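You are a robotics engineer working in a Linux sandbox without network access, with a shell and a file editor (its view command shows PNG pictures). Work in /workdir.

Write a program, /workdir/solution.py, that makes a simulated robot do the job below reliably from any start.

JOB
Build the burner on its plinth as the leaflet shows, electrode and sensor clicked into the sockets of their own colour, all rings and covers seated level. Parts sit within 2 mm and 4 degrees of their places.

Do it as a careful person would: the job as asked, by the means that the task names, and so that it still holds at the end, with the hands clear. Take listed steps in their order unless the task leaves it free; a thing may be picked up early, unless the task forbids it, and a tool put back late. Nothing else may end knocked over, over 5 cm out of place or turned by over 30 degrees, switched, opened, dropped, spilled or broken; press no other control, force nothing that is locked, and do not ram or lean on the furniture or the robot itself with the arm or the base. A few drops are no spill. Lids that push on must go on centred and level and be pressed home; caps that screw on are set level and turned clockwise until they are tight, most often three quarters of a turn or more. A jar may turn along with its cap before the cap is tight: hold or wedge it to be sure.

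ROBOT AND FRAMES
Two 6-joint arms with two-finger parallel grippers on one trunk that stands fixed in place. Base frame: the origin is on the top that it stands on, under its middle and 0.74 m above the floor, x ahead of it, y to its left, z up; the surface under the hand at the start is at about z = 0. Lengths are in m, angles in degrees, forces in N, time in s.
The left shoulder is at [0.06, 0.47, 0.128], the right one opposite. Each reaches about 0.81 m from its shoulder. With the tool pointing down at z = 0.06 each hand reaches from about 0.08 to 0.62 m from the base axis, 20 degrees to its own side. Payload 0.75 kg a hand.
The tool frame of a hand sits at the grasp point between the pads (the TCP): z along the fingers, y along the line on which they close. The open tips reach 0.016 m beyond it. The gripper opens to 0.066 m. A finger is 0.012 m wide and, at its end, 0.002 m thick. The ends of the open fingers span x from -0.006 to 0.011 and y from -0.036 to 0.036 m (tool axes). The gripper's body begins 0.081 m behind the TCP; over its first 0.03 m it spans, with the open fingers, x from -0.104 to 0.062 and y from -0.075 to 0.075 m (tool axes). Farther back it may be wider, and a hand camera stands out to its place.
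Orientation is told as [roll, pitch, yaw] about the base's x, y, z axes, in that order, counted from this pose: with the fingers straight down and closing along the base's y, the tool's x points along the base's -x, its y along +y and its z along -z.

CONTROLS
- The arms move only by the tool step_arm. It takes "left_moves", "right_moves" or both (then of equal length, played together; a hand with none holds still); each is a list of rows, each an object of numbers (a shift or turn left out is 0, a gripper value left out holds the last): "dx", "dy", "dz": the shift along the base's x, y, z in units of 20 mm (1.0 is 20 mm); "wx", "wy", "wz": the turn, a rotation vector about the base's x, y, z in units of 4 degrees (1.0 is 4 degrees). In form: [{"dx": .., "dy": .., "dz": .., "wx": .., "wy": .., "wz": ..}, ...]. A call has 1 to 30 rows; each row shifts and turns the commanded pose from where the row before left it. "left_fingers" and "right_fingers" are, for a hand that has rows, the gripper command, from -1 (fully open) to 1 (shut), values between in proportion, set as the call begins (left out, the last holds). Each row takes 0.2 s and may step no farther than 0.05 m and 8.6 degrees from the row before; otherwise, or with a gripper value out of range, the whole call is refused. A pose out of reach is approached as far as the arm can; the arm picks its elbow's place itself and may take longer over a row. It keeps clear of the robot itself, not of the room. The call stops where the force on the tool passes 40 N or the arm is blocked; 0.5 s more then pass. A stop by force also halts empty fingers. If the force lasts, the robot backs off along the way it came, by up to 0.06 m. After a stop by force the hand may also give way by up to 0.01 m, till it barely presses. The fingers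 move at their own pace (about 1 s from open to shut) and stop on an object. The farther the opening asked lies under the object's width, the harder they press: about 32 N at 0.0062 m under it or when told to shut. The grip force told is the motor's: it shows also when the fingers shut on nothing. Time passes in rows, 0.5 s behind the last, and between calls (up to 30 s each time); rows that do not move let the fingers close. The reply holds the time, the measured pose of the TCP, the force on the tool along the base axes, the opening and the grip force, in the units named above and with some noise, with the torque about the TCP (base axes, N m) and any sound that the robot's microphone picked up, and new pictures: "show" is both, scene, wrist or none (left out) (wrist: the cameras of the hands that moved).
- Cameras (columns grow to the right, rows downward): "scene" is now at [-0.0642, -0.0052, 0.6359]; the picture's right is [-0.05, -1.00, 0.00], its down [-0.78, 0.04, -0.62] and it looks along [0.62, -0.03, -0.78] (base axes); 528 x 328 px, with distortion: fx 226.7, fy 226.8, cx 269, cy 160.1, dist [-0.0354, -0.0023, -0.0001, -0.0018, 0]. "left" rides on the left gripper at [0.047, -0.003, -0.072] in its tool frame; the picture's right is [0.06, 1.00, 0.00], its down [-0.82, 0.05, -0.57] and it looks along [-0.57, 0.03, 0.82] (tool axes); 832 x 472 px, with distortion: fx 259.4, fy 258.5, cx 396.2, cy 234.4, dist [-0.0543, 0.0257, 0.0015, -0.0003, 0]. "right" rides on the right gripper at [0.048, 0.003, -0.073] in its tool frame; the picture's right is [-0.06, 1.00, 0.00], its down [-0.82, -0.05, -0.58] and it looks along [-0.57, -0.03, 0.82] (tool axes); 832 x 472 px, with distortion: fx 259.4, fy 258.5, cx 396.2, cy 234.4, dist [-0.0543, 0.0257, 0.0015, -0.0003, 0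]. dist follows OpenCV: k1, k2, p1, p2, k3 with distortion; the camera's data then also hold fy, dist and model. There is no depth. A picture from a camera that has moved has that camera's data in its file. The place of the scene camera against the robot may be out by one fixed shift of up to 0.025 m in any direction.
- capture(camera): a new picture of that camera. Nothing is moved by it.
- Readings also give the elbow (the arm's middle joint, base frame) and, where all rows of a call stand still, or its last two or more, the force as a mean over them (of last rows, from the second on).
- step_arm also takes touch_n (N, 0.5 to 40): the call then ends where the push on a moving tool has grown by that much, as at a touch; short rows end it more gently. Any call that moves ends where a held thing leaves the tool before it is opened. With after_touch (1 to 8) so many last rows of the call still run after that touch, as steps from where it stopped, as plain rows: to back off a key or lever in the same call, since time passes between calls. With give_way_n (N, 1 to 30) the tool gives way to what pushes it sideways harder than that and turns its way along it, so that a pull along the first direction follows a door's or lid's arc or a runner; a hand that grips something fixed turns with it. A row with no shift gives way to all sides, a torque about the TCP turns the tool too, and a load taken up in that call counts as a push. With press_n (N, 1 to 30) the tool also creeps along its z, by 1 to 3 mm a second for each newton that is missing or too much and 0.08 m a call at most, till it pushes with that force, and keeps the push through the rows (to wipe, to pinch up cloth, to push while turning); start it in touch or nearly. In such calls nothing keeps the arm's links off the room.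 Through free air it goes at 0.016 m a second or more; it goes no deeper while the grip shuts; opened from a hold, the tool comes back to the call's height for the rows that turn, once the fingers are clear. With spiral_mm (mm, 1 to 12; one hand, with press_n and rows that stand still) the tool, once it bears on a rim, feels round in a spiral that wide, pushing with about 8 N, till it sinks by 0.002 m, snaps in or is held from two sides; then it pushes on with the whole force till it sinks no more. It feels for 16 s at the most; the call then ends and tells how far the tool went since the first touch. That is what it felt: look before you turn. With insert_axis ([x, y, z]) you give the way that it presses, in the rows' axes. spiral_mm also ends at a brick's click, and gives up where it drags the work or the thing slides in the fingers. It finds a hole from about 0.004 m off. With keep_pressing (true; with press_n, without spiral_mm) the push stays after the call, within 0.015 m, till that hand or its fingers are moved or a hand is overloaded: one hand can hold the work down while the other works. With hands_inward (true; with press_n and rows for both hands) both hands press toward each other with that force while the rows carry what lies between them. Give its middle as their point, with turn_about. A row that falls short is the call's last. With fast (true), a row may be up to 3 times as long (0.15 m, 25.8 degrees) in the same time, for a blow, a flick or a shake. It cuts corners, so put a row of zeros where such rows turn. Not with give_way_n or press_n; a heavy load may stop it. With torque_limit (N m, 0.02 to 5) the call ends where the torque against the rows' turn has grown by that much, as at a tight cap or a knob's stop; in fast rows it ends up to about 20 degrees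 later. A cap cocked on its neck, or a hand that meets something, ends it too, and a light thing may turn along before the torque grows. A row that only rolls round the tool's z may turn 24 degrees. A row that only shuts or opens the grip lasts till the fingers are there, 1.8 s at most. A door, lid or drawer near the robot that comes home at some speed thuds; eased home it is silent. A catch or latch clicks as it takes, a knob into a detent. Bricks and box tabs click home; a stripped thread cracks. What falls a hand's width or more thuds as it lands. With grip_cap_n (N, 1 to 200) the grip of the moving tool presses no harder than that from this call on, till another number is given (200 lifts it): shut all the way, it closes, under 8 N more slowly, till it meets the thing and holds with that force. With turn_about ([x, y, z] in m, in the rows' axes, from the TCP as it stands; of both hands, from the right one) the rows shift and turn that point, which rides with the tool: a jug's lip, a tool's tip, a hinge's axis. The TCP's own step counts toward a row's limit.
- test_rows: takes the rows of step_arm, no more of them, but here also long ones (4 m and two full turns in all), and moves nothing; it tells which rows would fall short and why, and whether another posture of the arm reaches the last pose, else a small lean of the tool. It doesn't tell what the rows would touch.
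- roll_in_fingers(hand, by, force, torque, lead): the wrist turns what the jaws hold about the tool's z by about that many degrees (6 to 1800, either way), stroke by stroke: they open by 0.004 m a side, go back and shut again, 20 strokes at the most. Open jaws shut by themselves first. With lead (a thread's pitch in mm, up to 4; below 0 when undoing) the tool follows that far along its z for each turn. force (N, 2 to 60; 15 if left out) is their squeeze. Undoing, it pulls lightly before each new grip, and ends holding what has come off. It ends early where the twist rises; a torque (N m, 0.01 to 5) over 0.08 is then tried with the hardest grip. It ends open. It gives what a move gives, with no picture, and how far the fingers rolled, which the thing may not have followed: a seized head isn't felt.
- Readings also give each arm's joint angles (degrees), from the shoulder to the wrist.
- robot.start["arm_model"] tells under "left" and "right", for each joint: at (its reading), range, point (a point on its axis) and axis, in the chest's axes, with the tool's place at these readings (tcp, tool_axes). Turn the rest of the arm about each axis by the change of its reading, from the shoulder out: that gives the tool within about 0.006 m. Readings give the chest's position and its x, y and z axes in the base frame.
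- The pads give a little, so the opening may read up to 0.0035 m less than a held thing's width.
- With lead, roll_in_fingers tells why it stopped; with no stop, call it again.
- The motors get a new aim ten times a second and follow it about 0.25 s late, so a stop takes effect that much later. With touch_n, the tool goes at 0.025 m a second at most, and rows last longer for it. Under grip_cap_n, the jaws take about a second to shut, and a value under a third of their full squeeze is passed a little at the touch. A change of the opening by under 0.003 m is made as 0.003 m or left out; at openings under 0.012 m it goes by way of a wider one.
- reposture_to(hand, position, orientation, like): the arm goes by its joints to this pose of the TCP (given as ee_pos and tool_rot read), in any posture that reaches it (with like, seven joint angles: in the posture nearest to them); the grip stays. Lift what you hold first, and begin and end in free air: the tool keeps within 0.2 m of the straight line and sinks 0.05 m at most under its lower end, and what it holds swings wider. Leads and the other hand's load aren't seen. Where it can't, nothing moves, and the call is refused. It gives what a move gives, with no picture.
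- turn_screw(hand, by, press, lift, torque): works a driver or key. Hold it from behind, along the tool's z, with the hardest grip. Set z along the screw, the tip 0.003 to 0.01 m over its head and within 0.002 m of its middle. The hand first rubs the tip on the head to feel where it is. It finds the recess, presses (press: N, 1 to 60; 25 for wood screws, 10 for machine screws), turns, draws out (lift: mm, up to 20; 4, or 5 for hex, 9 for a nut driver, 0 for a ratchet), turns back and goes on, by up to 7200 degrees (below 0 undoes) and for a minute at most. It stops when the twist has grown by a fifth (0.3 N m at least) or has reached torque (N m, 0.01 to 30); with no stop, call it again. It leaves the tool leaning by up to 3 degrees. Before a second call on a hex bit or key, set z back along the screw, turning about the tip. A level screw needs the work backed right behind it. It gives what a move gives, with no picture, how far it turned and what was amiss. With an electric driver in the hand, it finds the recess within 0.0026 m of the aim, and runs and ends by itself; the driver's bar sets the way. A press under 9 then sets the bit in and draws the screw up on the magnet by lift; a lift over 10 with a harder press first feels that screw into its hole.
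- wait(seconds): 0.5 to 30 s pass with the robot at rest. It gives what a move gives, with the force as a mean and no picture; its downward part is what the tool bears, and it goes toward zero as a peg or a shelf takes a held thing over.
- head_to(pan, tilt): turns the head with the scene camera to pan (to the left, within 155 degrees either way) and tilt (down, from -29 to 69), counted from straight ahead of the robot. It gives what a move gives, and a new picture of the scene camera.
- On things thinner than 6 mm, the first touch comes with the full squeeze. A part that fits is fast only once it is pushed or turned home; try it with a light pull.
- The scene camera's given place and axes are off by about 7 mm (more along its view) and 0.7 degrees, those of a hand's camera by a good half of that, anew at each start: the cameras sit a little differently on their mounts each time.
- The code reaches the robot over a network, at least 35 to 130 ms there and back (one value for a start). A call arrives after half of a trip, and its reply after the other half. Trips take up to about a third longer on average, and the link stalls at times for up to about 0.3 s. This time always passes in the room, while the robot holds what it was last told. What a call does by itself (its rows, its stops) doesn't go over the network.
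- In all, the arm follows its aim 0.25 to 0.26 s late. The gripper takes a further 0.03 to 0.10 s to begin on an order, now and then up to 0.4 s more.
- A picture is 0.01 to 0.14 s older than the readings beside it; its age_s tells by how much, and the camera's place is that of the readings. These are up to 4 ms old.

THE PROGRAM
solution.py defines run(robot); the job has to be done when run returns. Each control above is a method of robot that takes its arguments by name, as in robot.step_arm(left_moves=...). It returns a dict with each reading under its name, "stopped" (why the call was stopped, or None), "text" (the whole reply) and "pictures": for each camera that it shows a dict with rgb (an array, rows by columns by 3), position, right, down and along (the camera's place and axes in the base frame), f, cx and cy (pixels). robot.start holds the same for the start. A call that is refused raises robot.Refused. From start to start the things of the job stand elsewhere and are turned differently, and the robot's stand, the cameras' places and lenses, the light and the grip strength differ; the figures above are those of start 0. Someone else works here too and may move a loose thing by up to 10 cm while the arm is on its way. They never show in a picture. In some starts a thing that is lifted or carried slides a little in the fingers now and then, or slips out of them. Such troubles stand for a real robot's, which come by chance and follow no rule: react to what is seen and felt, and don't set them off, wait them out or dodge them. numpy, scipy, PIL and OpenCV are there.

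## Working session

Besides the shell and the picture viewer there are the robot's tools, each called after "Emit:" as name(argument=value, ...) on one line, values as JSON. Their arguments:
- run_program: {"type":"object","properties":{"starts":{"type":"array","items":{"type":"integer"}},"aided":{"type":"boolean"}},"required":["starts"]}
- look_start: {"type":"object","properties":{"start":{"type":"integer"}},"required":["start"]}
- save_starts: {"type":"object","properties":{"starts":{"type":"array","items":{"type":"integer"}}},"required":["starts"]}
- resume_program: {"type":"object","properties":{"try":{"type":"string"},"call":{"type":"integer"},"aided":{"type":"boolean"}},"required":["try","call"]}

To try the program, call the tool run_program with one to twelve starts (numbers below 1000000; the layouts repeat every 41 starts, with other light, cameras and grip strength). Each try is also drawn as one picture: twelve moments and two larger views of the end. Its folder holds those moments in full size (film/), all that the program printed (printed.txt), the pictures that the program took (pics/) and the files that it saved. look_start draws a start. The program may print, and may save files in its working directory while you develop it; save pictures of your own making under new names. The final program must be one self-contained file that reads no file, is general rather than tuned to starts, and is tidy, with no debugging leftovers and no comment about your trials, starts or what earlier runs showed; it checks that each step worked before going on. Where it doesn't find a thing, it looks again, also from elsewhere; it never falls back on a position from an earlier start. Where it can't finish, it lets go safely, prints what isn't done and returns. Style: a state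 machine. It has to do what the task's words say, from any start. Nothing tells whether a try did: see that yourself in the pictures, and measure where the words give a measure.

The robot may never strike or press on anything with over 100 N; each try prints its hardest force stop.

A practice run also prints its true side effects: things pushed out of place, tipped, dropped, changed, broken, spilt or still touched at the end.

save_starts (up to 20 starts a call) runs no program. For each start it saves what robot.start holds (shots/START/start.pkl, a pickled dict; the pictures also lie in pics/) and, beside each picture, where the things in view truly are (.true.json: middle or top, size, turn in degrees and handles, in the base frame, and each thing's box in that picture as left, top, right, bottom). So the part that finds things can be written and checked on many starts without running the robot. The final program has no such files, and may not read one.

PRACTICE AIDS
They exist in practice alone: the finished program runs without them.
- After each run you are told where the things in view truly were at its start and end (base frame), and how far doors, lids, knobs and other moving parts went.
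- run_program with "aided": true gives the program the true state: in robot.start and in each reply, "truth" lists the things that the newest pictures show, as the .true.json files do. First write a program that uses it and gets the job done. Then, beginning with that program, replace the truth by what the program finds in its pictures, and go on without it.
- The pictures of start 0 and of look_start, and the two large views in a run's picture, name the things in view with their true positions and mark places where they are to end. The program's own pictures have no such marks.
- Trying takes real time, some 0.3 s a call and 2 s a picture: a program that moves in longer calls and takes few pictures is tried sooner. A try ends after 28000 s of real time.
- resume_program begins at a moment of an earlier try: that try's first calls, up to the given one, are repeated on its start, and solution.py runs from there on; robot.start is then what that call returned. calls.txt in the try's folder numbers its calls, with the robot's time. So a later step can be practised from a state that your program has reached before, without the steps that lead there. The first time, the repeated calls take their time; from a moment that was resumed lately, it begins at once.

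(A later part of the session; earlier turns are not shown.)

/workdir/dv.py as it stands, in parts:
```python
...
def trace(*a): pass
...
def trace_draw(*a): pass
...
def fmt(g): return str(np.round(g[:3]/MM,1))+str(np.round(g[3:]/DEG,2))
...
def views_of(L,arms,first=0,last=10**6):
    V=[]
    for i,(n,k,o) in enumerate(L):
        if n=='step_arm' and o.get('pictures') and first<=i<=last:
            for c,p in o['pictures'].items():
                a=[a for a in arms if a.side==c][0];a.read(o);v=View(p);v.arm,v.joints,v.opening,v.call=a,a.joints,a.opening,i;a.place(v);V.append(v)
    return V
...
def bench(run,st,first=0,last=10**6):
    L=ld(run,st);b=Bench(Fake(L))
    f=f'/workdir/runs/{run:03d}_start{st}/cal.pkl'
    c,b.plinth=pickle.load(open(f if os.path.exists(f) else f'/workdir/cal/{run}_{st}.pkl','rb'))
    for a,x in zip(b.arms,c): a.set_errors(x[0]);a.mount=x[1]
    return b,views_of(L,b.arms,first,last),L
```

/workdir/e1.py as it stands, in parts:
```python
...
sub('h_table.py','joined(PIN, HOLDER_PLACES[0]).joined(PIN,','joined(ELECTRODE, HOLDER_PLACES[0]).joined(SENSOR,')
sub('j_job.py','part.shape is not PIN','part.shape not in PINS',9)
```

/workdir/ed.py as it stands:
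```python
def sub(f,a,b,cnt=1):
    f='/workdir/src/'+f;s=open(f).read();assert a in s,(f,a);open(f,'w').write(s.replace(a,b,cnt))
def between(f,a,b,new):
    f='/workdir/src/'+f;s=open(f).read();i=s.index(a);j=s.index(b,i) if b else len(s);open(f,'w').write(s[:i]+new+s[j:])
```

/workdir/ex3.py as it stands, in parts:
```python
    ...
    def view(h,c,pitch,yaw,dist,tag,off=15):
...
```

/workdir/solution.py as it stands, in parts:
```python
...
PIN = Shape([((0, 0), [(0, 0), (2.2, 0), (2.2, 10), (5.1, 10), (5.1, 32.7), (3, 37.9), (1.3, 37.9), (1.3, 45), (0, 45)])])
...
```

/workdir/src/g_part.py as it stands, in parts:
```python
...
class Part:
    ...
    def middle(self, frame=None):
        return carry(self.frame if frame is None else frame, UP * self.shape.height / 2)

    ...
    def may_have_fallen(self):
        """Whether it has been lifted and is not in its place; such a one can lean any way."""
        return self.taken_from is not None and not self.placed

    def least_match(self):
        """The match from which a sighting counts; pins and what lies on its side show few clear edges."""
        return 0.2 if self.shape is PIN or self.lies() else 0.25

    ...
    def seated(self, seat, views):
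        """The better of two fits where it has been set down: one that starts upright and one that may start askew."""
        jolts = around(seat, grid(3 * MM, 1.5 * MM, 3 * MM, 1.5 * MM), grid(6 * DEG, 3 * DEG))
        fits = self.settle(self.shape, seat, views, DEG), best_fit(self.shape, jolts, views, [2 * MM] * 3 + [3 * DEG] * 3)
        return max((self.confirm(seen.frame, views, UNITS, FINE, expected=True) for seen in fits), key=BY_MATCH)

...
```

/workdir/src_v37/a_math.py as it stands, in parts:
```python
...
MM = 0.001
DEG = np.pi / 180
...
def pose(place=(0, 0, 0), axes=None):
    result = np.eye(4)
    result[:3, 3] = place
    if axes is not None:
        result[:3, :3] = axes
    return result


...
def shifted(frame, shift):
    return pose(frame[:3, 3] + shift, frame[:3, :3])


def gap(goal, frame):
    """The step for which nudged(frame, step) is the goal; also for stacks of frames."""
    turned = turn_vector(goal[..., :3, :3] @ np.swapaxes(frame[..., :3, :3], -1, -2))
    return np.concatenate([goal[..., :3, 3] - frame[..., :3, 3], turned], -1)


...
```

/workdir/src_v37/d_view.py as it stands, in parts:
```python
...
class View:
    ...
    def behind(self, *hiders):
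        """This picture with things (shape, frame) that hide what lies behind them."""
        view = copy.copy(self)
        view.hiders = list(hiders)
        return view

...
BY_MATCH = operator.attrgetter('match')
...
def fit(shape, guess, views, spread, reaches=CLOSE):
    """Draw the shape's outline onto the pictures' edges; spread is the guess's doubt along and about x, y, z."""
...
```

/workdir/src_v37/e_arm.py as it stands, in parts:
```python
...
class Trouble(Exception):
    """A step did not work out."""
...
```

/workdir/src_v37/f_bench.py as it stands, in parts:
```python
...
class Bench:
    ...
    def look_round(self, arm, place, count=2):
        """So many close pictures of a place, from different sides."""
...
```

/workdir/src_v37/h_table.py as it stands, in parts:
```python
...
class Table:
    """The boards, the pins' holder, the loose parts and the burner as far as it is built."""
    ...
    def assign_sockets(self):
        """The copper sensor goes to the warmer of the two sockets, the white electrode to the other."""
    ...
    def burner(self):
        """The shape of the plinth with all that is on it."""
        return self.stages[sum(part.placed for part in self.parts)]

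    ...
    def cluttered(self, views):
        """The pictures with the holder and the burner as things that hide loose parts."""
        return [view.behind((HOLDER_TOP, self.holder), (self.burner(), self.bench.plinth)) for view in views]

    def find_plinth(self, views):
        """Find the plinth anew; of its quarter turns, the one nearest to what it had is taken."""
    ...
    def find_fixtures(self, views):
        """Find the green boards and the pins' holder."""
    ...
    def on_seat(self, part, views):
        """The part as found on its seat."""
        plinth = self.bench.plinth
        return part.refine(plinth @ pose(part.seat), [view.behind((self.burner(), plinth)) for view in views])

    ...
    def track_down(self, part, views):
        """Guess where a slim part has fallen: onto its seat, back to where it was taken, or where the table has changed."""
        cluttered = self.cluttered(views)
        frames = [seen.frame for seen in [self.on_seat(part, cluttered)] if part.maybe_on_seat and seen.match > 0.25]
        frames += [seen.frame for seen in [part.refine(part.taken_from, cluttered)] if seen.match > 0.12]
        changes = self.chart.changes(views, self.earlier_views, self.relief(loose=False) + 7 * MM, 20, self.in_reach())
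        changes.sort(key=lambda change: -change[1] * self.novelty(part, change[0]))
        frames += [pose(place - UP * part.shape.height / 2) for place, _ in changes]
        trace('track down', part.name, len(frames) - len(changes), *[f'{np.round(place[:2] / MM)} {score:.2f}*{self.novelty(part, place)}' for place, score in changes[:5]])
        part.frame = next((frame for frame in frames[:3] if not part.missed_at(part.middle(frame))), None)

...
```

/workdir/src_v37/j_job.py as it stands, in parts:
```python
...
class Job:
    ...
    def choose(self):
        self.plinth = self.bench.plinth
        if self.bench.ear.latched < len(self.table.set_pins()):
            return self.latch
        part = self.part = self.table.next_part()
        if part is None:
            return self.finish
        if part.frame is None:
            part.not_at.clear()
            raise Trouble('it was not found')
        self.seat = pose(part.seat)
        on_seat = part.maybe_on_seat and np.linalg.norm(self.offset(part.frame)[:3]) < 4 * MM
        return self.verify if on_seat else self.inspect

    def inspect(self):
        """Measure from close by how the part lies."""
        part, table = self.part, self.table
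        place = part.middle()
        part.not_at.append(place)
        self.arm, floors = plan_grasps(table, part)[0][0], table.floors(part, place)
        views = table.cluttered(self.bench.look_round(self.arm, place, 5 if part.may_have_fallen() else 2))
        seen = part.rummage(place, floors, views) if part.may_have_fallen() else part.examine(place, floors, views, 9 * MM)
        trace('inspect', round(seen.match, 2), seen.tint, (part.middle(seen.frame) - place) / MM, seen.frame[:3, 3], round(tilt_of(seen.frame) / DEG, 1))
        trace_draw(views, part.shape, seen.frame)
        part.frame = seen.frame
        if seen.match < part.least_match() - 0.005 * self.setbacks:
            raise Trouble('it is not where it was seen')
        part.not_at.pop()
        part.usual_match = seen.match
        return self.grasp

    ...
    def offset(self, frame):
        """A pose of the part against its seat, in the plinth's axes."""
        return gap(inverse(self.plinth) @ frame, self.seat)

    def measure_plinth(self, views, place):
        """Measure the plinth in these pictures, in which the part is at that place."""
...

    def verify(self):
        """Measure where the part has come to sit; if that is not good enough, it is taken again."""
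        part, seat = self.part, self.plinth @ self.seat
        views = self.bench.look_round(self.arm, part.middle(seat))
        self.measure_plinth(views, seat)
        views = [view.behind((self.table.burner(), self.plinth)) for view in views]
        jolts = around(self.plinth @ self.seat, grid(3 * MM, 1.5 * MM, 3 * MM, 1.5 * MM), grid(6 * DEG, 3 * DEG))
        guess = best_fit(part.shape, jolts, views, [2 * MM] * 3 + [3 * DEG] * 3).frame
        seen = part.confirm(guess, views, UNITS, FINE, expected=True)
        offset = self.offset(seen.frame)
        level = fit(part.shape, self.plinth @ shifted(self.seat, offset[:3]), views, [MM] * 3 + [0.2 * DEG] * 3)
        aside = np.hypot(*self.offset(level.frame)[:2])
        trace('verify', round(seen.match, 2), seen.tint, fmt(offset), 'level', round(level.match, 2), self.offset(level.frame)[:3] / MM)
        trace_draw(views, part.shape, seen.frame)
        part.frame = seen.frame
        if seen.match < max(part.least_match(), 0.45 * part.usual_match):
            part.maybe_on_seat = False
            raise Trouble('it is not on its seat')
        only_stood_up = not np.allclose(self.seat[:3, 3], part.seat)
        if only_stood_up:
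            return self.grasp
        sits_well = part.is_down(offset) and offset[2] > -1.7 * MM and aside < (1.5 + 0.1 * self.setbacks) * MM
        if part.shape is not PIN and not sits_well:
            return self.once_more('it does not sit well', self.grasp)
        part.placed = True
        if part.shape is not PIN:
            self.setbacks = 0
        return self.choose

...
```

```bash
cd /workdir && cat > /tmp/e.py <<'E'
from ed import *
between('j_job.py','    def verify(self):','        only_stood_up','''    def look_at_seat(self):
        """The part as found on its seat, and the pictures of it; where it is unclear, look from more sides."""
        part = self.part
        for count in (2, 5):
            seat = self.plinth @ self.seat
            views = self.bench.look_round(self.arm, part.middle(seat), count)
            self.measure_plinth(views, seat)
            views = [view.behind((self.table.burner(), self.plinth)) for view in views]
            seen = part.seated(self.plinth @ self.seat, views)
            trace('look at seat', count, round(seen.match, 2), seen.tint, fmt(self.offset(seen.frame)))
            if seen.match >= max(part.least_match(), 0.45 * part.usual_match):
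                return seen, views
        part.maybe_on_seat = False
        raise Trouble('it is not on its seat')

    def verify(self):
        """Measure where the part has come to sit; if that is not good enough, it is taken again."""
        part = self.part
        seen, views = self.look_at_seat()
        part.frame, offset = seen.frame, self.offset(seen.frame)
        level = fit(part.shape, self.plinth @ shifted(self.seat, offset[:3]), views, [MM] * 3 + [0.2 * DEG] * 3)
        aside = np.hypot(*self.offset(level.frame)[:2])
        trace('verify', round(seen.match, 2), seen.tint, fmt(offset), 'level', round(level.match, 2), self.offset(level.frame)[:3] / MM)
        trace_draw(views, part.shape, seen.frame)
''')
sub('j_job.py','''views, 9 * MM)
''','''views, 9 * MM)
        if part.may_have_fallen() and np.linalg.norm(self.offset(pose(place))[:2]) < 0.02:
            seen = max(seen, table.on_seat(part, views), key=BY_MATCH)
''')
sub('j_job.py','''            raise Trouble('it is not where it was seen')
''','''            part.maybe_on_seat = part.may_have_fallen()
            raise Trouble('it is not where it was seen')
''')
sub('j_job.py','''            part.not_at.clear()
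            raise Trouble('it was not found')
''','''            part.not_at.clear()
            part.maybe_on_seat = part.may_have_fallen()
            raise Trouble('it was not found')
''')
E
PYTHONPATH=. python3 /tmp/e.py; diff -r src src_v37; grep -n "self.inspect\|self.seat = \|self.seat in\|self.plinth = " src/j_job.py
cat > t86.py <<'E'
from dv import *
run,st=38,154
N=[l for l in open(f'/workdir/runs/{run:03d}_start{st}/notes.txt') if l[:1].isdigit()]
first=min(int(l.split()[0]) for l in N if '== survey' in l);f1=min(int(l.split()[0]) for l in N if 'find plinth' in l)
b,V,L=bench(run,st,0,f1);b.views=[v for v in V if v.call<first][-12:];t=Table(b);t.assign_sockets();t.find_fixtures([v for v in V if v.call>=first])
S=views_of(L,b.arms,148,199);t.find_plinth(S);C=t.cluttered(S)
for k in (0,1):
    s=t.on_seat(t.parts[k],C);print('survey',k,len(S),round(s.match,2),fmt(gap(s.frame,b.plinth@pose(t.parts[k].seat))))
S=t.cluttered(views_of(L,b.arms,142,147))
for k in range(8):
    s=t.on_seat(t.parts[k],S);s2=t.parts[k].seated(b.plinth@pose(t.parts[k].seat),S);print('close',k,round(s.match,2),round(s2.match,2))
E
python3 t86.py
```

```text
diff -r src/g_part.py src_v37/g_part.py
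129,134d128
<     def seated(self, seat, views):
<         """The better of two fits where it has been set down: one that starts upright and one that may start askew."""
<         jolts = around(seat, grid(3 * MM, 1.5 * MM, 3 * MM, 1.5 * MM), grid(6 * DEG, 3 * DEG))
<         fits = self.settle(self.shape, seat, views, DEG), best_fit(self.shape, jolts, views, [2 * MM] * 3 + [3 * DEG] * 3)
<         return max((self.confirm(seen.frame, views, UNITS, FINE, expected=True) for seen in fits), key=BY_MATCH)
< 
diff -r src/j_job.py src_v37/j_job.py
136d135
<             part.maybe_on_seat = part.may_have_fallen()
150,151d148
<         if part.may_have_fallen() and np.linalg.norm(self.offset(pose(place))[:2]) < 0.02:
<             seen = max(seen, table.on_seat(part, views), key=BY_MATCH)
156d152
<             part.maybe_on_seat = part.may_have_fallen()
351,365d346
<     def look_at_seat(self):
<         """The part as found on its seat, and the pictures of it; where it is unclear, look from more sides."""
<         part = self.part
<         for count in (2, 5):
<             seat = self.plinth @ self.seat
<             views = self.bench.look_round(self.arm, part.middle(seat), count)
<             self.measure_plinth(views, seat)
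<             views = [view.behind((self.table.burner(), self.plinth)) for view in views]
<             seen = part.seated(self.plinth @ self.seat, views)
<             trace('look at seat', count, round(seen.match, 2), seen.tint, fmt(self.offset(seen.frame)))
<             if seen.match >= max(part.least_match(), 0.45 * part.usual_match):
<                 return seen, views
<         part.maybe_on_seat = False
<         raise Trouble('it is not on its seat')
< 
368,370c349,356
<         part = self.part
<         seen, views = self.look_at_seat()
<         part.frame, offset = seen.frame, self.offset(seen.frame)
---
>         part, seat = self.part, self.plinth @ self.seat
>         views = self.bench.look_round(self.arm, part.middle(seat))
>         self.measure_plinth(views, seat)
>         views = [view.behind((self.table.burner(), self.plinth)) for view in views]
>         jolts = around(self.plinth @ self.seat, grid(3 * MM, 1.5 * MM, 3 * MM, 1.5 * MM), grid(6 * DEG, 3 * DEG))
>         guess = best_fit(part.shape, jolts, views, [2 * MM] * 3 + [3 * DEG] * 3).frame
>         seen = part.confirm(guess, views, UNITS, FINE, expected=True)
>         offset = self.offset(seen.frame)
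374a361,364
>         part.frame = seen.frame
>         if seen.match < max(part.least_match(), 0.45 * part.usual_match):
>             part.maybe_on_seat = False
>             raise Trouble('it is not on its seat')
73:        self.plinth = self.seat = None
128:        self.plinth = self.bench.plinth
138:        self.seat = pose(part.seat)
140:        return self.verify if on_seat else self.inspect
258:        self.plinth = seen.frame
269:        self.plinth = self.bench.plinth
270:        for margin, self.seat in itertools.product(self.MARGINS, plan_seats(self.table, part, arm, hold.frame)[:60:3]):
398:        return self.once_more('it does not click', self.inspect)
survey 0 16 0.23 [-0.   0.1  2.3][-0.55  0.05  0.  ]
survey 1 16 0.0 [-2.   0.8 -0.7][-1.05 -0.03 -0.  ]
close 0 0.31 0.31
close 1 0.01 0.07
close 2 0.1 0.12
close 3 0.12 0.17
close 4 0.0 0.13
close 5 0.0 0.12
close 6 0.0 0.08
close 7 0.0 0.13
```

```bash
cd /workdir && cat > t87.py <<'E'
# how well an empty seat fits a slim part in the first survey
from dv import *
for run,st in eval(sys.argv[1]):
    N=[l for l in open(f'/workdir/runs/{run:03d}_start{st}/notes.txt') if l[:1].isdigit()]
    first=min(int(l.split()[0]) for l in N if '== survey' in l);f1=min(int(l.split()[0]) for l in N if 'find plinth' in l)
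    b,V,L=bench(run,st,0,f1);b.views=[v for v in V if v.call<first][-12:];t=Table(b);t.assign_sockets();S=[v for v in V if v.call>=first];t.find_fixtures(S)
    t.find_plinth(S);C=t.cluttered(S)
    print(st,[round(float(t.on_seat(t.parts[k],C).match),2) for k in range(3)],flush=True)
E
(timeout 200 python3 t87.py "[(38,154)]+[(34,s) for s in range(108,119)]" > o1.txt 2>&1 &  timeout 200 python3 t87.py "[(35,s) for s in range(120,132)]" > o2.txt 2>&1; wait); cat o1.txt o2.txt; grep -n "seen.match > 0.25\]" src/h_table.py
```

```text
154 [0.03, 0.0, 0.08]
108 [0.06, 0.0, 0.23]
109 [0.01, 0.0, 0.13]
110 [0.0, 0.0, 0.01]
111 [0.0, 0.0, 0.03]
112 [0.09, 0.0, 0.24]
113 [0.04, 0.02, 0.23]
114 [0.03, 0.0, 0.1]
115 [0.05, 0.04, 0.09]
116 [0.01, 0.01, 0.09]
117 [0.12, 0.0, 0.14]
118 [0.04, 0.0, 0.22]
120 [0.11, 0.01, 0.22]
121 [0.08, 0.0, 0.18]
122 [0.05, 0.0, 0.1]
123 [0.02, 0.0, 0.11]
124 [0.05, 0.0, 0.16]
125 [0.01, 0.0, 0.07]
126 [0.07, 0.01, 0.1]
127 [0.0, 0.09, 0.11]
128 [0.02, 0.0, 0.08]
129 [0.05, 0.01, 0.09]
130 [0.07, 0.0, 0.22]
131 [0.03, 0.02, 0.11]
191:        frames = [seen.frame for seen in [self.on_seat(part, cluttered)] if part.maybe_on_seat and seen.match > 0.25]
```

```bash
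cd /workdir && cat > /tmp/e.py <<'E'
from ed import *
sub('h_table.py','''        cluttered = self.cluttered(views)
        frames = [seen.frame for seen in [self.on_seat(part, cluttered)] if part.maybe_on_seat and seen.match > 0.25]
''','''        cluttered, least = self.cluttered(views), 0.15 if part.shape is PIN else 0.25
        frames = [seen.frame for seen in [self.on_seat(part, cluttered)] if part.maybe_on_seat and seen.match > least]
''')
E
PYTHONPATH=. python3 /tmp/e.py && python3 build.py final && python3 /tmp/chk.py && cp solution.py final_v38.py && cp -r src src_v38 && sed -n '/def choose/,/# ---- taking/p;/def look_at_seat/,/def latch/p' solution.py
```

```text
1939 lines
228 126 BRASS_RING = Shape([((0, 0), [(48.2, 1.3), (49.5, 0), (60, 0), (60, 12
229 129 BLACK_RING = Shape([((0, 0), [(42.75, 0), (46.4, 0), (46.4, 6), (62.5,
233 126 HEAD_RIM = ((0, 0), [(43.3, 0), (50, 0), (50, 6), (60, 6), (60, 16), (
235 127 HEAD_EYELETS = [(socket, [(5.6, 8.9), (11.6, 8.9), (11.6, 14.9), (7.1,
['import collections', 'import copy', 'import functools', 'import itertools', 'import operator', 'import re', 'import cv2', 'import numpy as np', 'from scipy.linalg import eigh', 'from scipy.optimize import least_squares', 'from scipy.spatial.transform import Rotation', "        print('Not done: ' + ', '.join(missing) if missing else 'The burner is built.')", '        print(f\'{self.part.name if self.part else "setting up"}: {trouble}\')']
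    def choose(self):
        self.plinth = self.bench.plinth
        if self.bench.ear.latched < len(self.table.set_pins()):
            return self.latch
        part = self.part = self.table.next_part()
        if part is None:
            return self.finish
        if part.frame is None:
            part.not_at.clear()
            part.maybe_on_seat = part.may_have_fallen()
            raise Trouble('it was not found')
        self.seat = pose(part.seat)
        on_seat = part.maybe_on_seat and np.linalg.norm(self.offset(part.frame)[:3]) < 4 * MM
        return self.verify if on_seat else self.inspect

    def inspect(self):
        """Measure from close by how the part lies."""
        part, table = self.part, self.table
        place = part.middle()
        part.not_at.append(place)
        self.arm, floors = plan_grasps(table, part)[0][0], table.floors(part, place)
        views = table.cluttered(self.bench.look_round(self.arm, place, 5 if part.may_have_fallen() else 2))
        seen = part.rummage(place, floors, views) if part.may_have_fallen() else part.examine(place, floors, views, 9 * MM)
        if part.may_have_fallen() and np.linalg.norm(self.offset(pose(place))[:2]) < 0.02:
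            seen = max(seen, table.on_seat(part, views), key=BY_MATCH)
        part.frame = seen.frame
        if seen.match < part.least_match() - 0.005 * self.setbacks:
            part.maybe_on_seat = part.may_have_fallen()
            raise Trouble('it is not where it was seen')
        part.not_at.pop()
        part.usual_match = seen.match
        return self.grasp

    # ---- taking a part
    def look_at_seat(self):
        """The part as found on its seat, and the pictures of it; where it is unclear, look from more sides."""
        part = self.part
        for count in (2, 5):
            seat = self.plinth @ self.seat
            views = self.bench.look_round(self.arm, part.middle(seat), count)
            self.measure_plinth(views, seat)
            views = [view.behind((self.table.burner(), self.plinth)) for view in views]
            seen = part.seated(self.plinth @ self.seat, views)
            if seen.match >= max(part.least_match(), 0.45 * part.usual_match):
                return seen, views
        part.maybe_on_seat = False
        raise Trouble('it is not on its seat')

    def verify(self):
        """Measure where the part has come to sit; if that is not good enough, it is taken again."""
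        part = self.part
        seen, views = self.look_at_seat()
        part.frame, offset = seen.frame, self.offset(seen.frame)
        level = fit(part.shape, self.plinth @ shifted(self.seat, offset[:3]), views, [MM] * 3 + [0.2 * DEG] * 3)
        aside = np.hypot(*self.offset(level.frame)[:2])
        only_stood_up = not np.allclose(self.seat[:3, 3], part.seat)
        if only_stood_up:
            return self.grasp
        sits_well = part.is_down(offset) and offset[2] > -1.7 * MM and aside < (1.5 + 0.1 * self.setbacks) * MM
        if part.shape is not PIN and not sits_well:
            return self.once_more('it does not sit well', self.grasp)
        part.placed = True
        if part.shape is not PIN:
            self.setbacks = 0
        return self.choose

    def latch(self):
```

Emit:
run_program(starts=[154,156,157,158,159,160,161,162,163,164,165,166], aided=false)

```text
start 154: the program ran to its end; ended at 786 s after 568 calls; force stops 0; side effects: none; picture: runs/039_start154/film.png
truly, at the start (base frame, m): burner plinth middle [0.302, -0.012, 0.023], turned -93.0 degrees; mixing tube middle [0.16, 0.112, 0.017], turned 13.0 degrees; spoked burner head middle [0.41, 0.2, 0.023], turned -50.0 degrees; brass flame ring middle [0.367, 0.368, 0.019], turned -85.0 degrees; black cover ring middle [0.393, -0.266, 0.019], turned -20.0 degrees; small brass crown middle [0.317, -0.394, 0.022], turned -91.0 degrees; small black cover middle [0.214, -0.234, 0.02], turned 23.0 degrees; spark electrode middle [0.428, -0.381, 0.036], turned -91.0 degrees; flame sensor middle [0.368, -0.38, 0.036], turned -91.0 degrees; burner parts board middle [0.335, -0.294, 0.012], turned -91.0 degrees; burner ring board middle [0.34, 0.26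, 0.006], turned -90.0 degrees; burner leaflet middle [0.608, 0.101, 0.133], turned -90.0 degrees; teal t-shirt middle [0.245, -0.648, 0.022], its own corners (two of the hem, then the upper outer ends) [[0.268, -0.699, 0.003], [0.239, -0.644, 0.002], [0.307, -0.616, 0.001], [0.13, -0.692, 0.001]], the middle of its top edge [0.21, -0.603, 0.002], 22% lying open
truly, at the end (base frame, m): burner plinth middle [0.302, -0.012, 0.023], turned -93.0 degrees; mixing tube middle [0.303, -0.012, 0.05], turned 24.0 degrees; spoked burner head middle [0.302, -0.012, 0.05], turned -92.0 degrees; brass flame ring middle [0.301, -0.012, 0.062], turned -119.0 degrees; black cover ring middle [0.301, -0.013, 0.07], turned -3.0 degrees; small brass crown middle [0.303, -0.012, 0.065], turned -48.0 degrees; small black cover middle [0.302, -0.013, 0.076], turned 10.0 degrees; spark electrode middle [0.304, 0.021, 0.056], turned -31.0 degrees; flame sensor middle [0.335, -0.013, 0.056], turned -71.0 degrees; burner parts board middle [0.335, -0.294, 0.012], turned -91.0 degrees; burner ring board middle [0.34, 0.26, 0.006], turned -90.0 degrees; teal t-shirt middle [0.245, -0.648, 0.022], its own corners (two of the hem, then the upper outer ends) [[0.268, -0.699, 0.003], [0.239, -0.644, 0.002], [0.307, -0.616, 0.001], [0.13, -0.692, 0.001]], the middle of its top edge [0.21, -0.603, 0.002], 22% lying open
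black ring: it is not between the fingers
The burner is built.

start 156: the program ran to its end; ended at 705 s after 500 calls; force stops 0; side effects: none; picture: runs/039_start156/film.png
truly, at the start (base frame, m): burner plinth middle [0.327, -0.021, 0.023], turned 167.0 degrees; mixing tube middle [0.153, 0.128, 0.017], turned -31.0 degrees; spoked burner head middle [0.41, 0.2, 0.023], turned -50.0 degrees; brass flame ring middle [0.352, 0.409, 0.018], turned 174.0 degrees; black cover ring middle [0.38, -0.246, 0.019], turned 20.0 degrees; small brass crown middle [0.226, -0.426, 0.022], turned -118.0 degrees; small black cover middle [0.238, -0.271, 0.02], turned -144.0 degrees; spark electrode middle [0.435, -0.385, 0.036], turned -90.0 degrees; flame sensor middle [0.375, -0.385, 0.036], turned -90.0 degrees; burner leaflet middle [0.61, -0.032, 0.133], turned -90.0 degrees; burner parts board middle [0.34, -0.3, 0.012], turned -90.0 degrees; burner ring board middle [0.34, 0.26, 0.006], turned -90.0 degrees
truly, at the end (base frame, m): burner plinth middle [0.327, -0.021, 0.023], turned 167.0 degrees; mixing tube middle [0.327, -0.02, 0.05], turned 17.0 degrees; spoked burner head middle [0.327, -0.021, 0.05], turned 167.0 degrees; brass flame ring middle [0.328, -0.021, 0.062], turned 90.0 degrees; black cover ring middle [0.327, -0.021, 0.07], turned 58.0 degrees; small brass crown middle [0.327, -0.02, 0.065], turned -82.0 degrees; small black cover middle [0.327, -0.021, 0.076], turned -138.0 degrees; spark electrode middle [0.359, -0.028, 0.056], turned -41.0 degrees; flame sensor middle [0.32, -0.053, 0.056], turned -54.0 degrees; burner parts board middle [0.34, -0.3, 0.012], turned -90.0 degrees; burner ring board middle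 [0.34, 0.26, 0.006], turned -90.0 degrees; teal t-shirt middle [0.246, -0.648, 0.022], its own corners (two of the hem, then the upper outer ends) [[0.269, -0.698, 0.003], [0.24, -0.644, 0.002], [0.307, -0.615, 0.001], [0.131, -0.692, 0.001]], the middle of its top edge [0.21, -0.603, 0.002], 22% lying open
The burner is built.

start 157: the program ran to its end; ended at 794 s after 550 calls; force stops 0; side effects: none; picture: runs/039_start157/film.png
truly, at the start (base frame, m): burner plinth middle [0.3, -0.02, 0.023], turned -90.0 degrees; mixing tube middle [0.152, 0.089, 0.017], turned -50.0 degrees; spoked burner head middle [0.41, 0.2, 0.023], turned -50.0 degrees; brass flame ring middle [0.351, 0.407, 0.018], turned 146.0 degrees; black cover ring middle [0.38, -0.277, 0.019], turned -32.0 degrees; small brass crown middle [0.464, -0.467, 0.01], turned -81.0 degrees; small black cover middle [0.152, -0.268, 0.008], turned 161.0 degrees; spark electrode middle [0.435, -0.385, 0.036], turned -90.0 degrees; flame sensor middle [0.375, -0.385, 0.036], turned -90.0 degrees; burner leaflet middle [0.613, -0.035, 0.133], turned -89.0 degrees; burner ring board middle [0.34, 0.26, 0.006], turned -90.0 degrees; burner parts board middle [0.34, -0.3, 0.012], turned -90.0 degrees; teal t-shirt middle [0.246, -0.648, 0.022], its own corners (two of the hem, then the upper outer ends) [[0.269, -0.698, 0.003], [0.24, -0.644, 0.002], [0.307, -0.615, 0.001], [0.131, -0.692, 0.001]], the middle of its top edge [0.21, -0.603, 0.002], 22% lying open
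truly, at the end (base frame, m): burner plinth middle [0.3, -0.02, 0.023], turned -90.0 degrees; mixing tube middle [0.3, -0.019, 0.05], turned 9.0 degrees; spoked burner head middle [0.3, -0.019, 0.05], turned -90.0 degrees; brass flame ring middle [0.3, -0.019, 0.062], turned 24.0 degrees; black cover ring middle [0.3, -0.021, 0.07], turned 9.0 degrees; small brass crown middle [0.3, -0.02, 0.065], turned -134.0 degrees; small black cover middle [0.3, -0.02, 0.076], turned 176.0 degrees; spark electrode middle [0.3, 0.013, 0.056], turned -29.0 degrees; flame sensor middle [0.333, -0.02, 0.056], turned -44.0 degrees; burner parts board middle [0.34, -0.3, 0.012], turned -90.0 degrees; burner ring board middle [0.34, 0.26, 0.006], turned -90.0 degrees; teal t-shirt middle [0.246, -0.648, 0.022], its own corners (two of the hem, then the upper outer ends) [[0.269, -0.698, 0.003], [0.24, -0.644, 0.002], [0.307, -0.615, 0.001], [0.131, -0.692, 0.001]], the middle of its top edge [0.21, -0.603, 0.002], 22% lying open
spoked head: it was moved
The burner is built.

start 158: the program ran to its end; ended at 666 s after 493 calls; force stops 0; side effects: none; picture: runs/039_start158/film.png
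truly, at the start (base frame, m): burner plinth middle [0.3, -0.02, 0.023], turned -90.0 degrees; mixing tube middle [0.161, 0.04, 0.017], turned -127.0 degrees; spoked burner head middle [0.41, 0.2, 0.023], turned -50.0 degrees; brass flame ring middle [0.3, 0.325, 0.019], turned -90.0 degrees; black cover ring middle [0.42, -0.24, 0.019], turned 99.0 degrees; small brass crown middle [0.313, -0.357, 0.022], turned -111.0 degrees; small black cover middle [0.284, -0.188, 0.02], turned -108.0 degrees; spark electrode middle [0.435, -0.385, 0.036], turned -90.0 degrees; flame sensor middle [0.375, -0.385, 0.036], turned -90.0 degrees; burner parts board middle [0.34, -0.3, 0.012], turned -90.0 degrees; burner leaflet middle [0.615, 0.055, 0.133], turned -88.0 degrees; burner ring board middle [0.34, 0.26, 0.006], turned -90.0 degrees; teal t-shirt middle [0.245, -0.648, 0.022], its own corners (two of the hem, then the upper outer ends) [[0.268, -0.699, 0.003], [0.239, -0.644, 0.002], [0.307, -0.616, 0.001], [0.13, -0.692, 0.001]], the middle of its top edge [0.21, -0.603, 0.002], 22% lying open
truly, at the end (base frame, m): burner plinth middle [0.3, -0.02, 0.023], turned -90.0 degrees; mixing tube middle [0.3, -0.02, 0.05], turned 150.0 degrees; spoked burner head middle [0.301, -0.021, 0.05], turned -89.0 degrees; brass flame ring middle [0.3, -0.02, 0.062], turned -143.0 degrees; black cover ring middle [0.3, -0.021, 0.07], turned 141.0 degrees; small brass crown middle [0.3, -0.021, 0.065], turned -91.0 degrees; small black cover middle [0.3, -0.021, 0.076], turned -98.0 degrees; spark electrode middle [0.3, 0.013, 0.056], turned -35.0 degrees; flame sensor middle [0.333, -0.02, 0.056], turned -85.0 degrees; burner parts board middle [0.34, -0.3, 0.012], turned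 -90.0 degrees; burner ring board middle [0.34, 0.26, 0.006], turned -90.0 degrees; teal t-shirt middle [0.245, -0.648, 0.022], its own corners (two of the hem, then the upper outer ends) [[0.268, -0.699, 0.003], [0.239, -0.644, 0.002], [0.307, -0.616, 0.001], [0.13, -0.692, 0.001]], the middle of its top edge [0.21, -0.603, 0.002], 22% lying open
The burner is built.

start 159: the program ran to its end; ended at 802 s after 580 calls; force stops 0; side effects: none; picture: runs/039_start159/film.png
truly, at the start (base frame, m): burner plinth middle [0.3, -0.02, 0.023], turned -90.0 degrees; mixing tube middle [0.172, 0.128, 0.017], turned -82.0 degrees; spoked burner head middle [0.34, 0.19, 0.023], turned 79.0 degrees; brass flame ring middle [0.31, 0.423, 0.016], turned -107.0 degrees; black cover ring middle [0.391, -0.225, 0.019], turned -90.0 degrees; small brass crown middle [0.213, -0.402, 0.022], turned -173.0 degrees; small black cover middle [0.221, -0.241, 0.02], turned 0.0 degrees; spark electrode middle [0.42, -0.37, 0.036], turned -90.0 degrees; flame sensor middle [0.36, -0.37, 0.036], turned -90.0 degrees; burner leaflet middle [0.612, -0.039, 0.133], turned -90.0 degrees; burner ring board middle [0.34, 0.26, 0.006], turned -90.0 degrees; burner parts board middle [0.326, -0.285, 0.012], turned -90.0 degrees
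truly, at the end (base frame, m): burner plinth middle [0.3, -0.02, 0.023], turned -90.0 degrees; mixing tube middle [0.3, -0.019, 0.05], turned -59.0 degrees; spoked burner head middle [0.3, -0.019, 0.05], turned -90.0 degrees; brass flame ring middle [0.301, -0.019, 0.062], turned 171.0 degrees; black cover ring middle [0.301, -0.02, 0.07], turned -83.0 degrees; small brass crown middle [0.3, -0.019, 0.065], turned -68.0 degrees; small black cover middle [0.301, -0.02, 0.076], turned 5.0 degrees; spark electrode middle [0.3, 0.013, 0.056], turned -39.0 degrees; flame sensor middle [0.333, -0.02, 0.056], turned -111.0 degrees; burner parts board middle [0.325, -0.285, 0.012], turned -91.0 degrees; burner ring board middle [0.34, 0.26, 0.006], turned -90.0 degrees; teal t-shirt middle [0.246, -0.648, 0.022], its own corners (two of the hem, then the upper outer ends) [[0.269, -0.698, 0.003], [0.24, -0.644, 0.002], [0.307, -0.615, 0.001], [0.131, -0.692, 0.001]], the middle of its top edge [0.21, -0.603, 0.002], 22% lying open
black ring: it is not between the fingers
The burner is built.

start 160: the program ran to its end; ended at 1096 s after 783 calls; force stops 0; side effects: none; picture: runs/039_start160/film.png
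truly, at the start (base frame, m): burner plinth middle [0.352, -0.021, 0.023], turned 80.0 degrees; mixing tube middle [0.228, 0.134, 0.029], turned -48.0 degrees; spoked burner head middle [0.41, 0.2, 0.023], turned -50.0 degrees; brass flame ring middle [0.329, 0.412, 0.018], turned 40.0 degrees; black cover ring middle [0.374, -0.24, 0.019], turned -13.0 degrees; small brass crown middle [0.321, -0.42, 0.022], turned 148.0 degrees; small black cover middle [0.214, -0.264, 0.02], turned -131.0 degrees; spark electrode middle [0.435, -0.385, 0.036], turned -90.0 degrees; flame sensor middle [0.375, -0.385, 0.036], turned -90.0 degrees; burner parts board middle [0.34, -0.3, 0.012], turned -90.0 degrees; burner ring board middle [0.34, 0.26, 0.006], turned -90.0 degrees; burner leaflet middle [0.617, -0.045, 0.133], turned -90.0 degrees; teal t-shirt middle [0.245, -0.648, 0.022], its own corners (two of the hem, then the upper outer ends) [[0.268, -0.699, 0.003], [0.239, -0.644, 0.002], [0.307, -0.616, 0.001], [0.13, -0.692, 0.001]], the middle of its top edge [0.21, -0.603, 0.002], 22% lying open
truly, at the end (base frame, m): burner plinth middle [0.352, -0.021, 0.023], turned 80.0 degrees; mixing tube middle [0.352, -0.021, 0.05], turned -31.0 degrees; spoked burner head middle [0.352, -0.022, 0.05], turned 79.0 degrees; brass flame ring middle [0.352, -0.022, 0.062], turned 4.0 degrees; black cover ring middle [0.352, -0.022, 0.07], turned -46.0 degrees; small brass crown middle [0.352, -0.021, 0.065], turned 173.0 degrees; small black cover middle [0.352, -0.022, 0.076], turned -140.0 degrees; spark electrode middle [0.347, -0.053, 0.056], turned -10.0 degrees; flame sensor middle [0.32, -0.016, 0.056], turned -41.0 degrees; burner parts board middle [0.339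, -0.3, 0.012], turned -90.0 degrees; burner ring board middle [0.34, 0.26, 0.006], turned -90.0 degrees; teal t-shirt middle [0.245, -0.648, 0.022], its own corners (two of the hem, then the upper outer ends) [[0.268, -0.699, 0.003], [0.239, -0.644, 0.002], [0.307, -0.616, 0.001], [0.13, -0.692, 0.001]], the middle of its top edge [0.21, -0.603, 0.002], 22% lying open
spoked head: the arm was stopped on its way
black ring: the arm was stopped on its way
black ring: the plinth was not found
black ring: the plinth was not found
black ring: the plinth was not found
The burner is built.

start 161: the program ran to its end; ended at 718 s after 543 calls; force stops 0; side effects: none; picture: runs/039_start161/film.png
truly, at the start (base frame, m): burner plinth middle [0.3, -0.02, 0.023], turned -90.0 degrees; mixing tube middle [0.161, 0.135, 0.017], turned 134.0 degrees; spoked burner head middle [0.434, 0.23, 0.023], turned -89.0 degrees; brass flame ring middle [0.334, 0.402, 0.019], turned 8.0 degrees; black cover ring middle [0.377, -0.254, 0.019], turned 41.0 degrees; small brass crown middle [0.339, -0.481, 0.01], turned -127.0 degrees; small black cover middle [0.243, -0.228, 0.02], turned 160.0 degrees; spark electrode middle [0.435, -0.385, 0.036], turned -90.0 degrees; flame sensor middle [0.375, -0.385, 0.036], turned -90.0 degrees; burner parts board middle [0.34, -0.3, 0.012], turned -90.0 degrees; burner ring board middle [0.34, 0.26, 0.006], turned -90.0 degrees; burner leaflet middle [0.617, -0.019, 0.133], turned -91.0 degrees
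truly, at the end (base frame, m): burner plinth middle [0.3, -0.02, 0.023], turned -90.0 degrees; mixing tube middle [0.3, -0.02, 0.05], turned 159.0 degrees; spoked burner head middle [0.3, -0.02, 0.05], turned -90.0 degrees; brass flame ring middle [0.301, -0.02, 0.062], turned -64.0 degrees; black cover ring middle [0.3, -0.02, 0.07], turned 54.0 degrees; small brass crown middle [0.3, -0.02, 0.065], turned -80.0 degrees; small black cover middle [0.3, -0.021, 0.076], turned 160.0 degrees; spark electrode middle [0.3, 0.013, 0.056], turned -40.0 degrees; flame sensor middle [0.333, -0.02, 0.056], turned -41.0 degrees; burner parts board middle [0.34, -0.3, 0.012], turned -90.0 degrees; burner ring board middle [0.34, 0.26, 0.006], turned -90.0 degrees; teal t-shirt middle [0.246, -0.648, 0.022], its own corners (two of the hem, then the upper outer ends) [[0.269, -0.698, 0.003], [0.24, -0.644, 0.002], [0.307, -0.615, 0.001], [0.131, -0.692, 0.001]], the middle of its top edge [0.21, -0.603, 0.002], 22% lying open
The burner is built.

start 162: the program ran to its end; ended at 687 s after 511 calls; force stops 0; side effects: none; picture: runs/039_start162/film.png
truly, at the start (base frame, m): burner plinth middle [0.306, -0.021, 0.023], turned -91.0 degrees; mixing tube middle [0.157, 0.05, 0.017], turned 11.0 degrees; spoked burner head middle [0.4, 0.225, 0.023], turned -45.0 degrees; brass flame ring middle [0.297, 0.401, 0.019], turned 165.0 degrees; black cover ring middle [0.428, -0.279, 0.019], turned -91.0 degrees; small brass crown middle [0.249, -0.33, 0.022], turned -44.0 degrees; small black cover middle [0.171, -0.223, 0.01], turned -63.0 degrees; spark electrode middle [0.435, -0.385, 0.036], turned -90.0 degrees; flame sensor middle [0.375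, -0.385, 0.036], turned -90.0 degrees; burner parts board middle [0.34, -0.3, 0.012], turned -90.0 degrees; burner leaflet middle [0.605, -0.02, 0.133], turned -90.0 degrees; burner ring board middle [0.325, 0.279, 0.006], turned -85.0 degrees; teal t-shirt middle [0.245, -0.648, 0.022], its own corners (two of the hem, then the upper outer ends) [[0.268, -0.699, 0.003], [0.239, -0.644, 0.002], [0.307, -0.616, 0.001], [0.13, -0.692, 0.001]], the middle of its top edge [0.21, -0.603, 0.002], 22% lying open
truly, at the end (base frame, m): burner plinth middle [0.306, -0.021, 0.023], turned -91.0 degrees; mixing tube middle [0.306, -0.021, 0.05], turned -74.0 degrees; spoked burner head middle [0.306, -0.021, 0.05], turned -90.0 degrees; brass flame ring middle [0.306, -0.021, 0.062], turned 131.0 degrees; black cover ring middle [0.306, -0.022, 0.07], turned -49.0 degrees; small brass crown middle [0.306, -0.02, 0.065], turned -40.0 degrees; small black cover middle [0.306, -0.02, 0.076], turned -178.0 degrees; spark electrode middle [0.306, 0.011, 0.056], turned -41.0 degrees; flame sensor middle [0.338, -0.021, 0.056], turned -97.0 degrees; burner parts board middle [0.34, -0.3, 0.012], turned -90.0 degrees; burner ring board middle [0.325, 0.279, 0.006], turned -85.0 degrees; teal t-shirt middle [0.245, -0.648, 0.022], its own corners (two of the hem, then the upper outer ends) [[0.268, -0.699, 0.003], [0.239, -0.644, 0.002], [0.307, -0.616, 0.001], [0.13, -0.692, 0.001]], the middle of its top edge [0.21, -0.603, 0.002], 22% lying open
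The burner is built.

start 163: the program ran to its end; ended at 921 s after 648 calls; force stops 0; side effects: none; picture: runs/039_start163/film.png
truly, at the start (base frame, m): burner plinth middle [0.301, -0.007, 0.023], turned -93.0 degrees; mixing tube middle [0.242, 0.141, 0.029], turned 79.0 degrees; spoked burner head middle [0.378, 0.214, 0.023], turned -151.0 degrees; brass flame ring middle [0.307, 0.373, 0.019], turned -5.0 degrees; black cover ring middle [0.386, -0.23, 0.019], turned -26.0 degrees; small brass crown middle [0.189, -0.316, 0.022], turned 49.0 degrees; small black cover middle [0.218, -0.229, 0.02], turned 92.0 degrees; spark electrode middle [0.435, -0.385, 0.036], turned -90.0 degrees; flame sensor middle [0.375, -0.385, 0.036], turned -90.0 degrees; burner parts board middle [0.34, -0.3, 0.012], turned -90.0 degrees; burner ring board middle [0.34, 0.26, 0.006], turned -90.0 degrees; burner leaflet middle [0.605, -0.02, 0.133], turned -90.0 degrees; teal t-shirt middle [0.246, -0.648, 0.022], its own corners (two of the hem, then the upper outer ends) [[0.269, -0.698, 0.003], [0.24, -0.644, 0.002], [0.307, -0.615, 0.001], [0.131, -0.692, 0.001]], the middle of its top edge [0.21, -0.603, 0.002], 22% lying open
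truly, at the end (base frame, m): burner plinth middle [0.301, -0.007, 0.023], turned -93.0 degrees; mixing tube middle [0.301, -0.007, 0.05], turned 48.0 degrees; spoked burner head middle [0.301, -0.006, 0.05], turned -92.0 degrees; brass flame ring middle [0.301, -0.007, 0.062], turned -22.0 degrees; black cover ring middle [0.301, -0.007, 0.07], turned -17.0 degrees; small brass crown middle [0.301, -0.007, 0.065], turned 49.0 degrees; small black cover middle [0.301, -0.006, 0.076], turned 84.0 degrees; spark electrode middle [0.303, 0.026, 0.056], turned -36.0 degrees; flame sensor middle [0.334, -0.009, 0.056], turned -67.0 degrees; burner parts board middle [0.337, -0.301, 0.012], turned -91.0 degrees; burner ring board middle [0.34, 0.26, 0.006], turned -90.0 degrees; teal t-shirt middle [0.246, -0.648, 0.022], its own corners (two of the hem, then the upper outer ends) [[0.269, -0.698, 0.003], [0.24, -0.644, 0.002], [0.307, -0.615, 0.001], [0.131, -0.692, 0.001]], the middle of its top edge [0.21, -0.603, 0.002], 22% lying open
brass ring: it is not between the fingers
black ring: it is not between the fingers
The burner is built.

start 164: the program ran to its end; ended at 693 s after 518 calls; force stops 0; side effects: none; picture: runs/039_start164/film.png
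truly, at the start (base frame, m): burner plinth middle [0.336, -0.032, 0.023], turned 89.0 degrees; mixing tube middle [0.157, 0.085, 0.017], turned 160.0 degrees; spoked burner head middle [0.471, 0.287, 0.023], turned -162.0 degrees; brass flame ring middle [0.305, 0.312, 0.019], turned 165.0 degrees; black cover ring middle [0.411, -0.289, 0.019], turned -169.0 degrees; small brass crown middle [0.374, -0.48, 0.01], turned -22.0 degrees; small black cover middle [0.25, -0.24, 0.02], turned -90.0 degrees; spark electrode middle [0.435, -0.385, 0.036], turned -90.0 degrees; flame sensor middle [0.375, -0.385, 0.036], turned -90.0 degrees; burner parts board middle [0.34, -0.3, 0.012], turned -90.0 degrees; burner ring board middle [0.34, 0.26, 0.006], turned -90.0 degrees; burner leaflet middle [0.605, -0.02, 0.133], turned -90.0 degrees; teal t-shirt middle [0.246, -0.648, 0.022], its own corners (two of the hem, then the upper outer ends) [[0.269, -0.698, 0.003], [0.24, -0.644, 0.002], [0.307, -0.615, 0.001], [0.131, -0.692, 0.001]], the middle of its top edge [0.21, -0.603, 0.002], 22% lying open
truly, at the end (base frame, m): burner plinth middle [0.336, -0.032, 0.023], turned 89.0 degrees; mixing tube middle [0.336, -0.032, 0.05], turned -146.0 degrees; spoked burner head middle [0.336, -0.033, 0.05], turned 89.0 degrees; brass flame ring middle [0.335, -0.032, 0.062], turned 161.0 degrees; black cover ring middle [0.336, -0.033, 0.07], turned -136.0 degrees; small brass crown middle [0.336, -0.032, 0.065], turned 12.0 degrees; small black cover middle [0.335, -0.033, 0.076], turned -96.0 degrees; spark electrode middle [0.335, -0.065, 0.056], turned -51.0 degrees; flame sensor middle [0.303, -0.032, 0.056], turned -56.0 degrees; burner parts board middle [0.34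, -0.3, 0.012], turned -90.0 degrees; burner ring board middle [0.34, 0.26, 0.006], turned -90.0 degrees; teal t-shirt middle [0.246, -0.648, 0.022], its own corners (two of the hem, then the upper outer ends) [[0.269, -0.698, 0.003], [0.24, -0.644, 0.002], [0.307, -0.615, 0.001], [0.131, -0.692, 0.001]], the middle of its top edge [0.21, -0.603, 0.002], 22% lying open
The burner is built.

start 165: the program ran to its end; ended at 714 s after 536 calls; force stops 0; side effects: none; picture: runs/039_start165/film.png
truly, at the start (base frame, m): burner plinth middle [0.304, -0.017, 0.023], turned -87.0 degrees; mixing tube middle [0.15, 0.156, 0.017], turned -51.0 degrees; spoked burner head middle [0.394, 0.203, 0.023], turned -50.0 degrees; brass flame ring middle [0.317, 0.382, 0.019], turned -64.0 degrees; black cover ring middle [0.413, -0.248, 0.019], turned -95.0 degrees; small brass crown middle [0.214, -0.425, 0.022], turned -166.0 degrees; small black cover middle [0.294, -0.202, 0.02], turned 146.0 degrees; spark electrode middle [0.435, -0.385, 0.036], turned -90.0 degrees; flame sensor middle [0.375, -0.385, 0.036], turned -90.0 degrees; burner parts board middle [0.34, -0.3, 0.012], turned -90.0 degrees; burner ring board middle [0.324, 0.263, 0.006], turned -90.0 degrees; burner leaflet middle [0.612, -0.033, 0.133], turned -91.0 degrees
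truly, at the end (base frame, m): burner plinth middle [0.304, -0.017, 0.023], turned -87.0 degrees; mixing tube middle [0.304, -0.017, 0.05], turned -25.0 degrees; spoked burner head middle [0.304, -0.017, 0.05], turned -87.0 degrees; brass flame ring middle [0.304, -0.017, 0.062], turned -107.0 degrees; black cover ring middle [0.304, -0.018, 0.07], turned -55.0 degrees; small brass crown middle [0.304, -0.017, 0.065], turned -118.0 degrees; small black cover middle [0.303, -0.017, 0.076], turned 163.0 degrees; spark electrode middle [0.302, 0.016, 0.056], turned -22.0 degrees; flame sensor middle [0.337, -0.015, 0.056], turned -52.0 degrees; burner parts board middle [0.34, -0.3, 0.012], turned -90.0 degrees; burner ring board middle [0.324, 0.263, 0.006], turned -90.0 degrees; teal t-shirt middle [0.246, -0.648, 0.022], its own corners (two of the hem, then the upper outer ends) [[0.269, -0.698, 0.003], [0.24, -0.644, 0.002], [0.307, -0.615, 0.001], [0.131, -0.692, 0.001]], the middle of its top edge [0.21, -0.603, 0.002], 22% lying open
brass ring: it was moved
The burner is built.

start 166: the program ran to its end; ended at 906 s after 654 calls; force stops 0; side effects: none; picture: runs/039_start166/film.png
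truly, at the start (base frame, m): burner plinth middle [0.372, -0.025, 0.023], turned -89.0 degrees; mixing tube middle [0.193, 0.125, 0.029], turned -134.0 degrees; spoked burner head middle [0.363, 0.208, 0.023], turned -111.0 degrees; brass flame ring middle [0.3, 0.408, 0.018], turned -119.0 degrees; black cover ring middle [0.388, -0.229, 0.019], turned -109.0 degrees; small brass crown middle [0.383, -0.47, 0.01], turned -159.0 degrees; small black cover middle [0.233, -0.223, 0.02], turned 48.0 degrees; spark electrode middle [0.435, -0.385, 0.036], turned -90.0 degrees; flame sensor middle [0.375, -0.385, 0.036], turned -90.0 degrees; burner leaflet middle [0.619, 0.005, 0.133], turned -89.0 degrees; burner ring board middle [0.34, 0.26, 0.006], turned -90.0 degrees; burner parts board middle [0.34, -0.3, 0.012], turned -90.0 degrees
truly, at the end (base frame, m): burner plinth middle [0.373, -0.025, 0.023], turned -89.0 degrees; mixing tube middle [0.372, -0.025, 0.05], turned 168.0 degrees; spoked burner head middle [0.373, -0.026, 0.05], turned -89.0 degrees; brass flame ring middle [0.373, -0.025, 0.062], turned 132.0 degrees; black cover ring middle [0.372, -0.025, 0.07], turned -119.0 degrees; small brass crown middle [0.373, -0.025, 0.065], turned 121.0 degrees; small black cover middle [0.373, -0.025, 0.076], turned 43.0 degrees; spark electrode middle [0.372, 0.007, 0.056], turned -50.0 degrees; flame sensor middle [0.405, -0.025, 0.056], turned -64.0 degrees; burner parts board middle [0.34, -0.3, 0.012], turned -90.0 degrees; burner ring board middle [0.34, 0.26, 0.006], turned -90.0 degrees; teal t-shirt middle [0.246, -0.648, 0.022], its own corners (two of the hem, then the upper outer ends) [[0.269, -0.698, 0.003], [0.24, -0.644, 0.002], [0.307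, -0.615, 0.001], [0.131, -0.692, 0.001]], the middle of its top edge [0.21, -0.603, 0.002], 22% lying open
black ring: the arm was stopped on its way
black ring: the plinth was moved
brass crown: the arm was stopped on its way
The burner is built.
```

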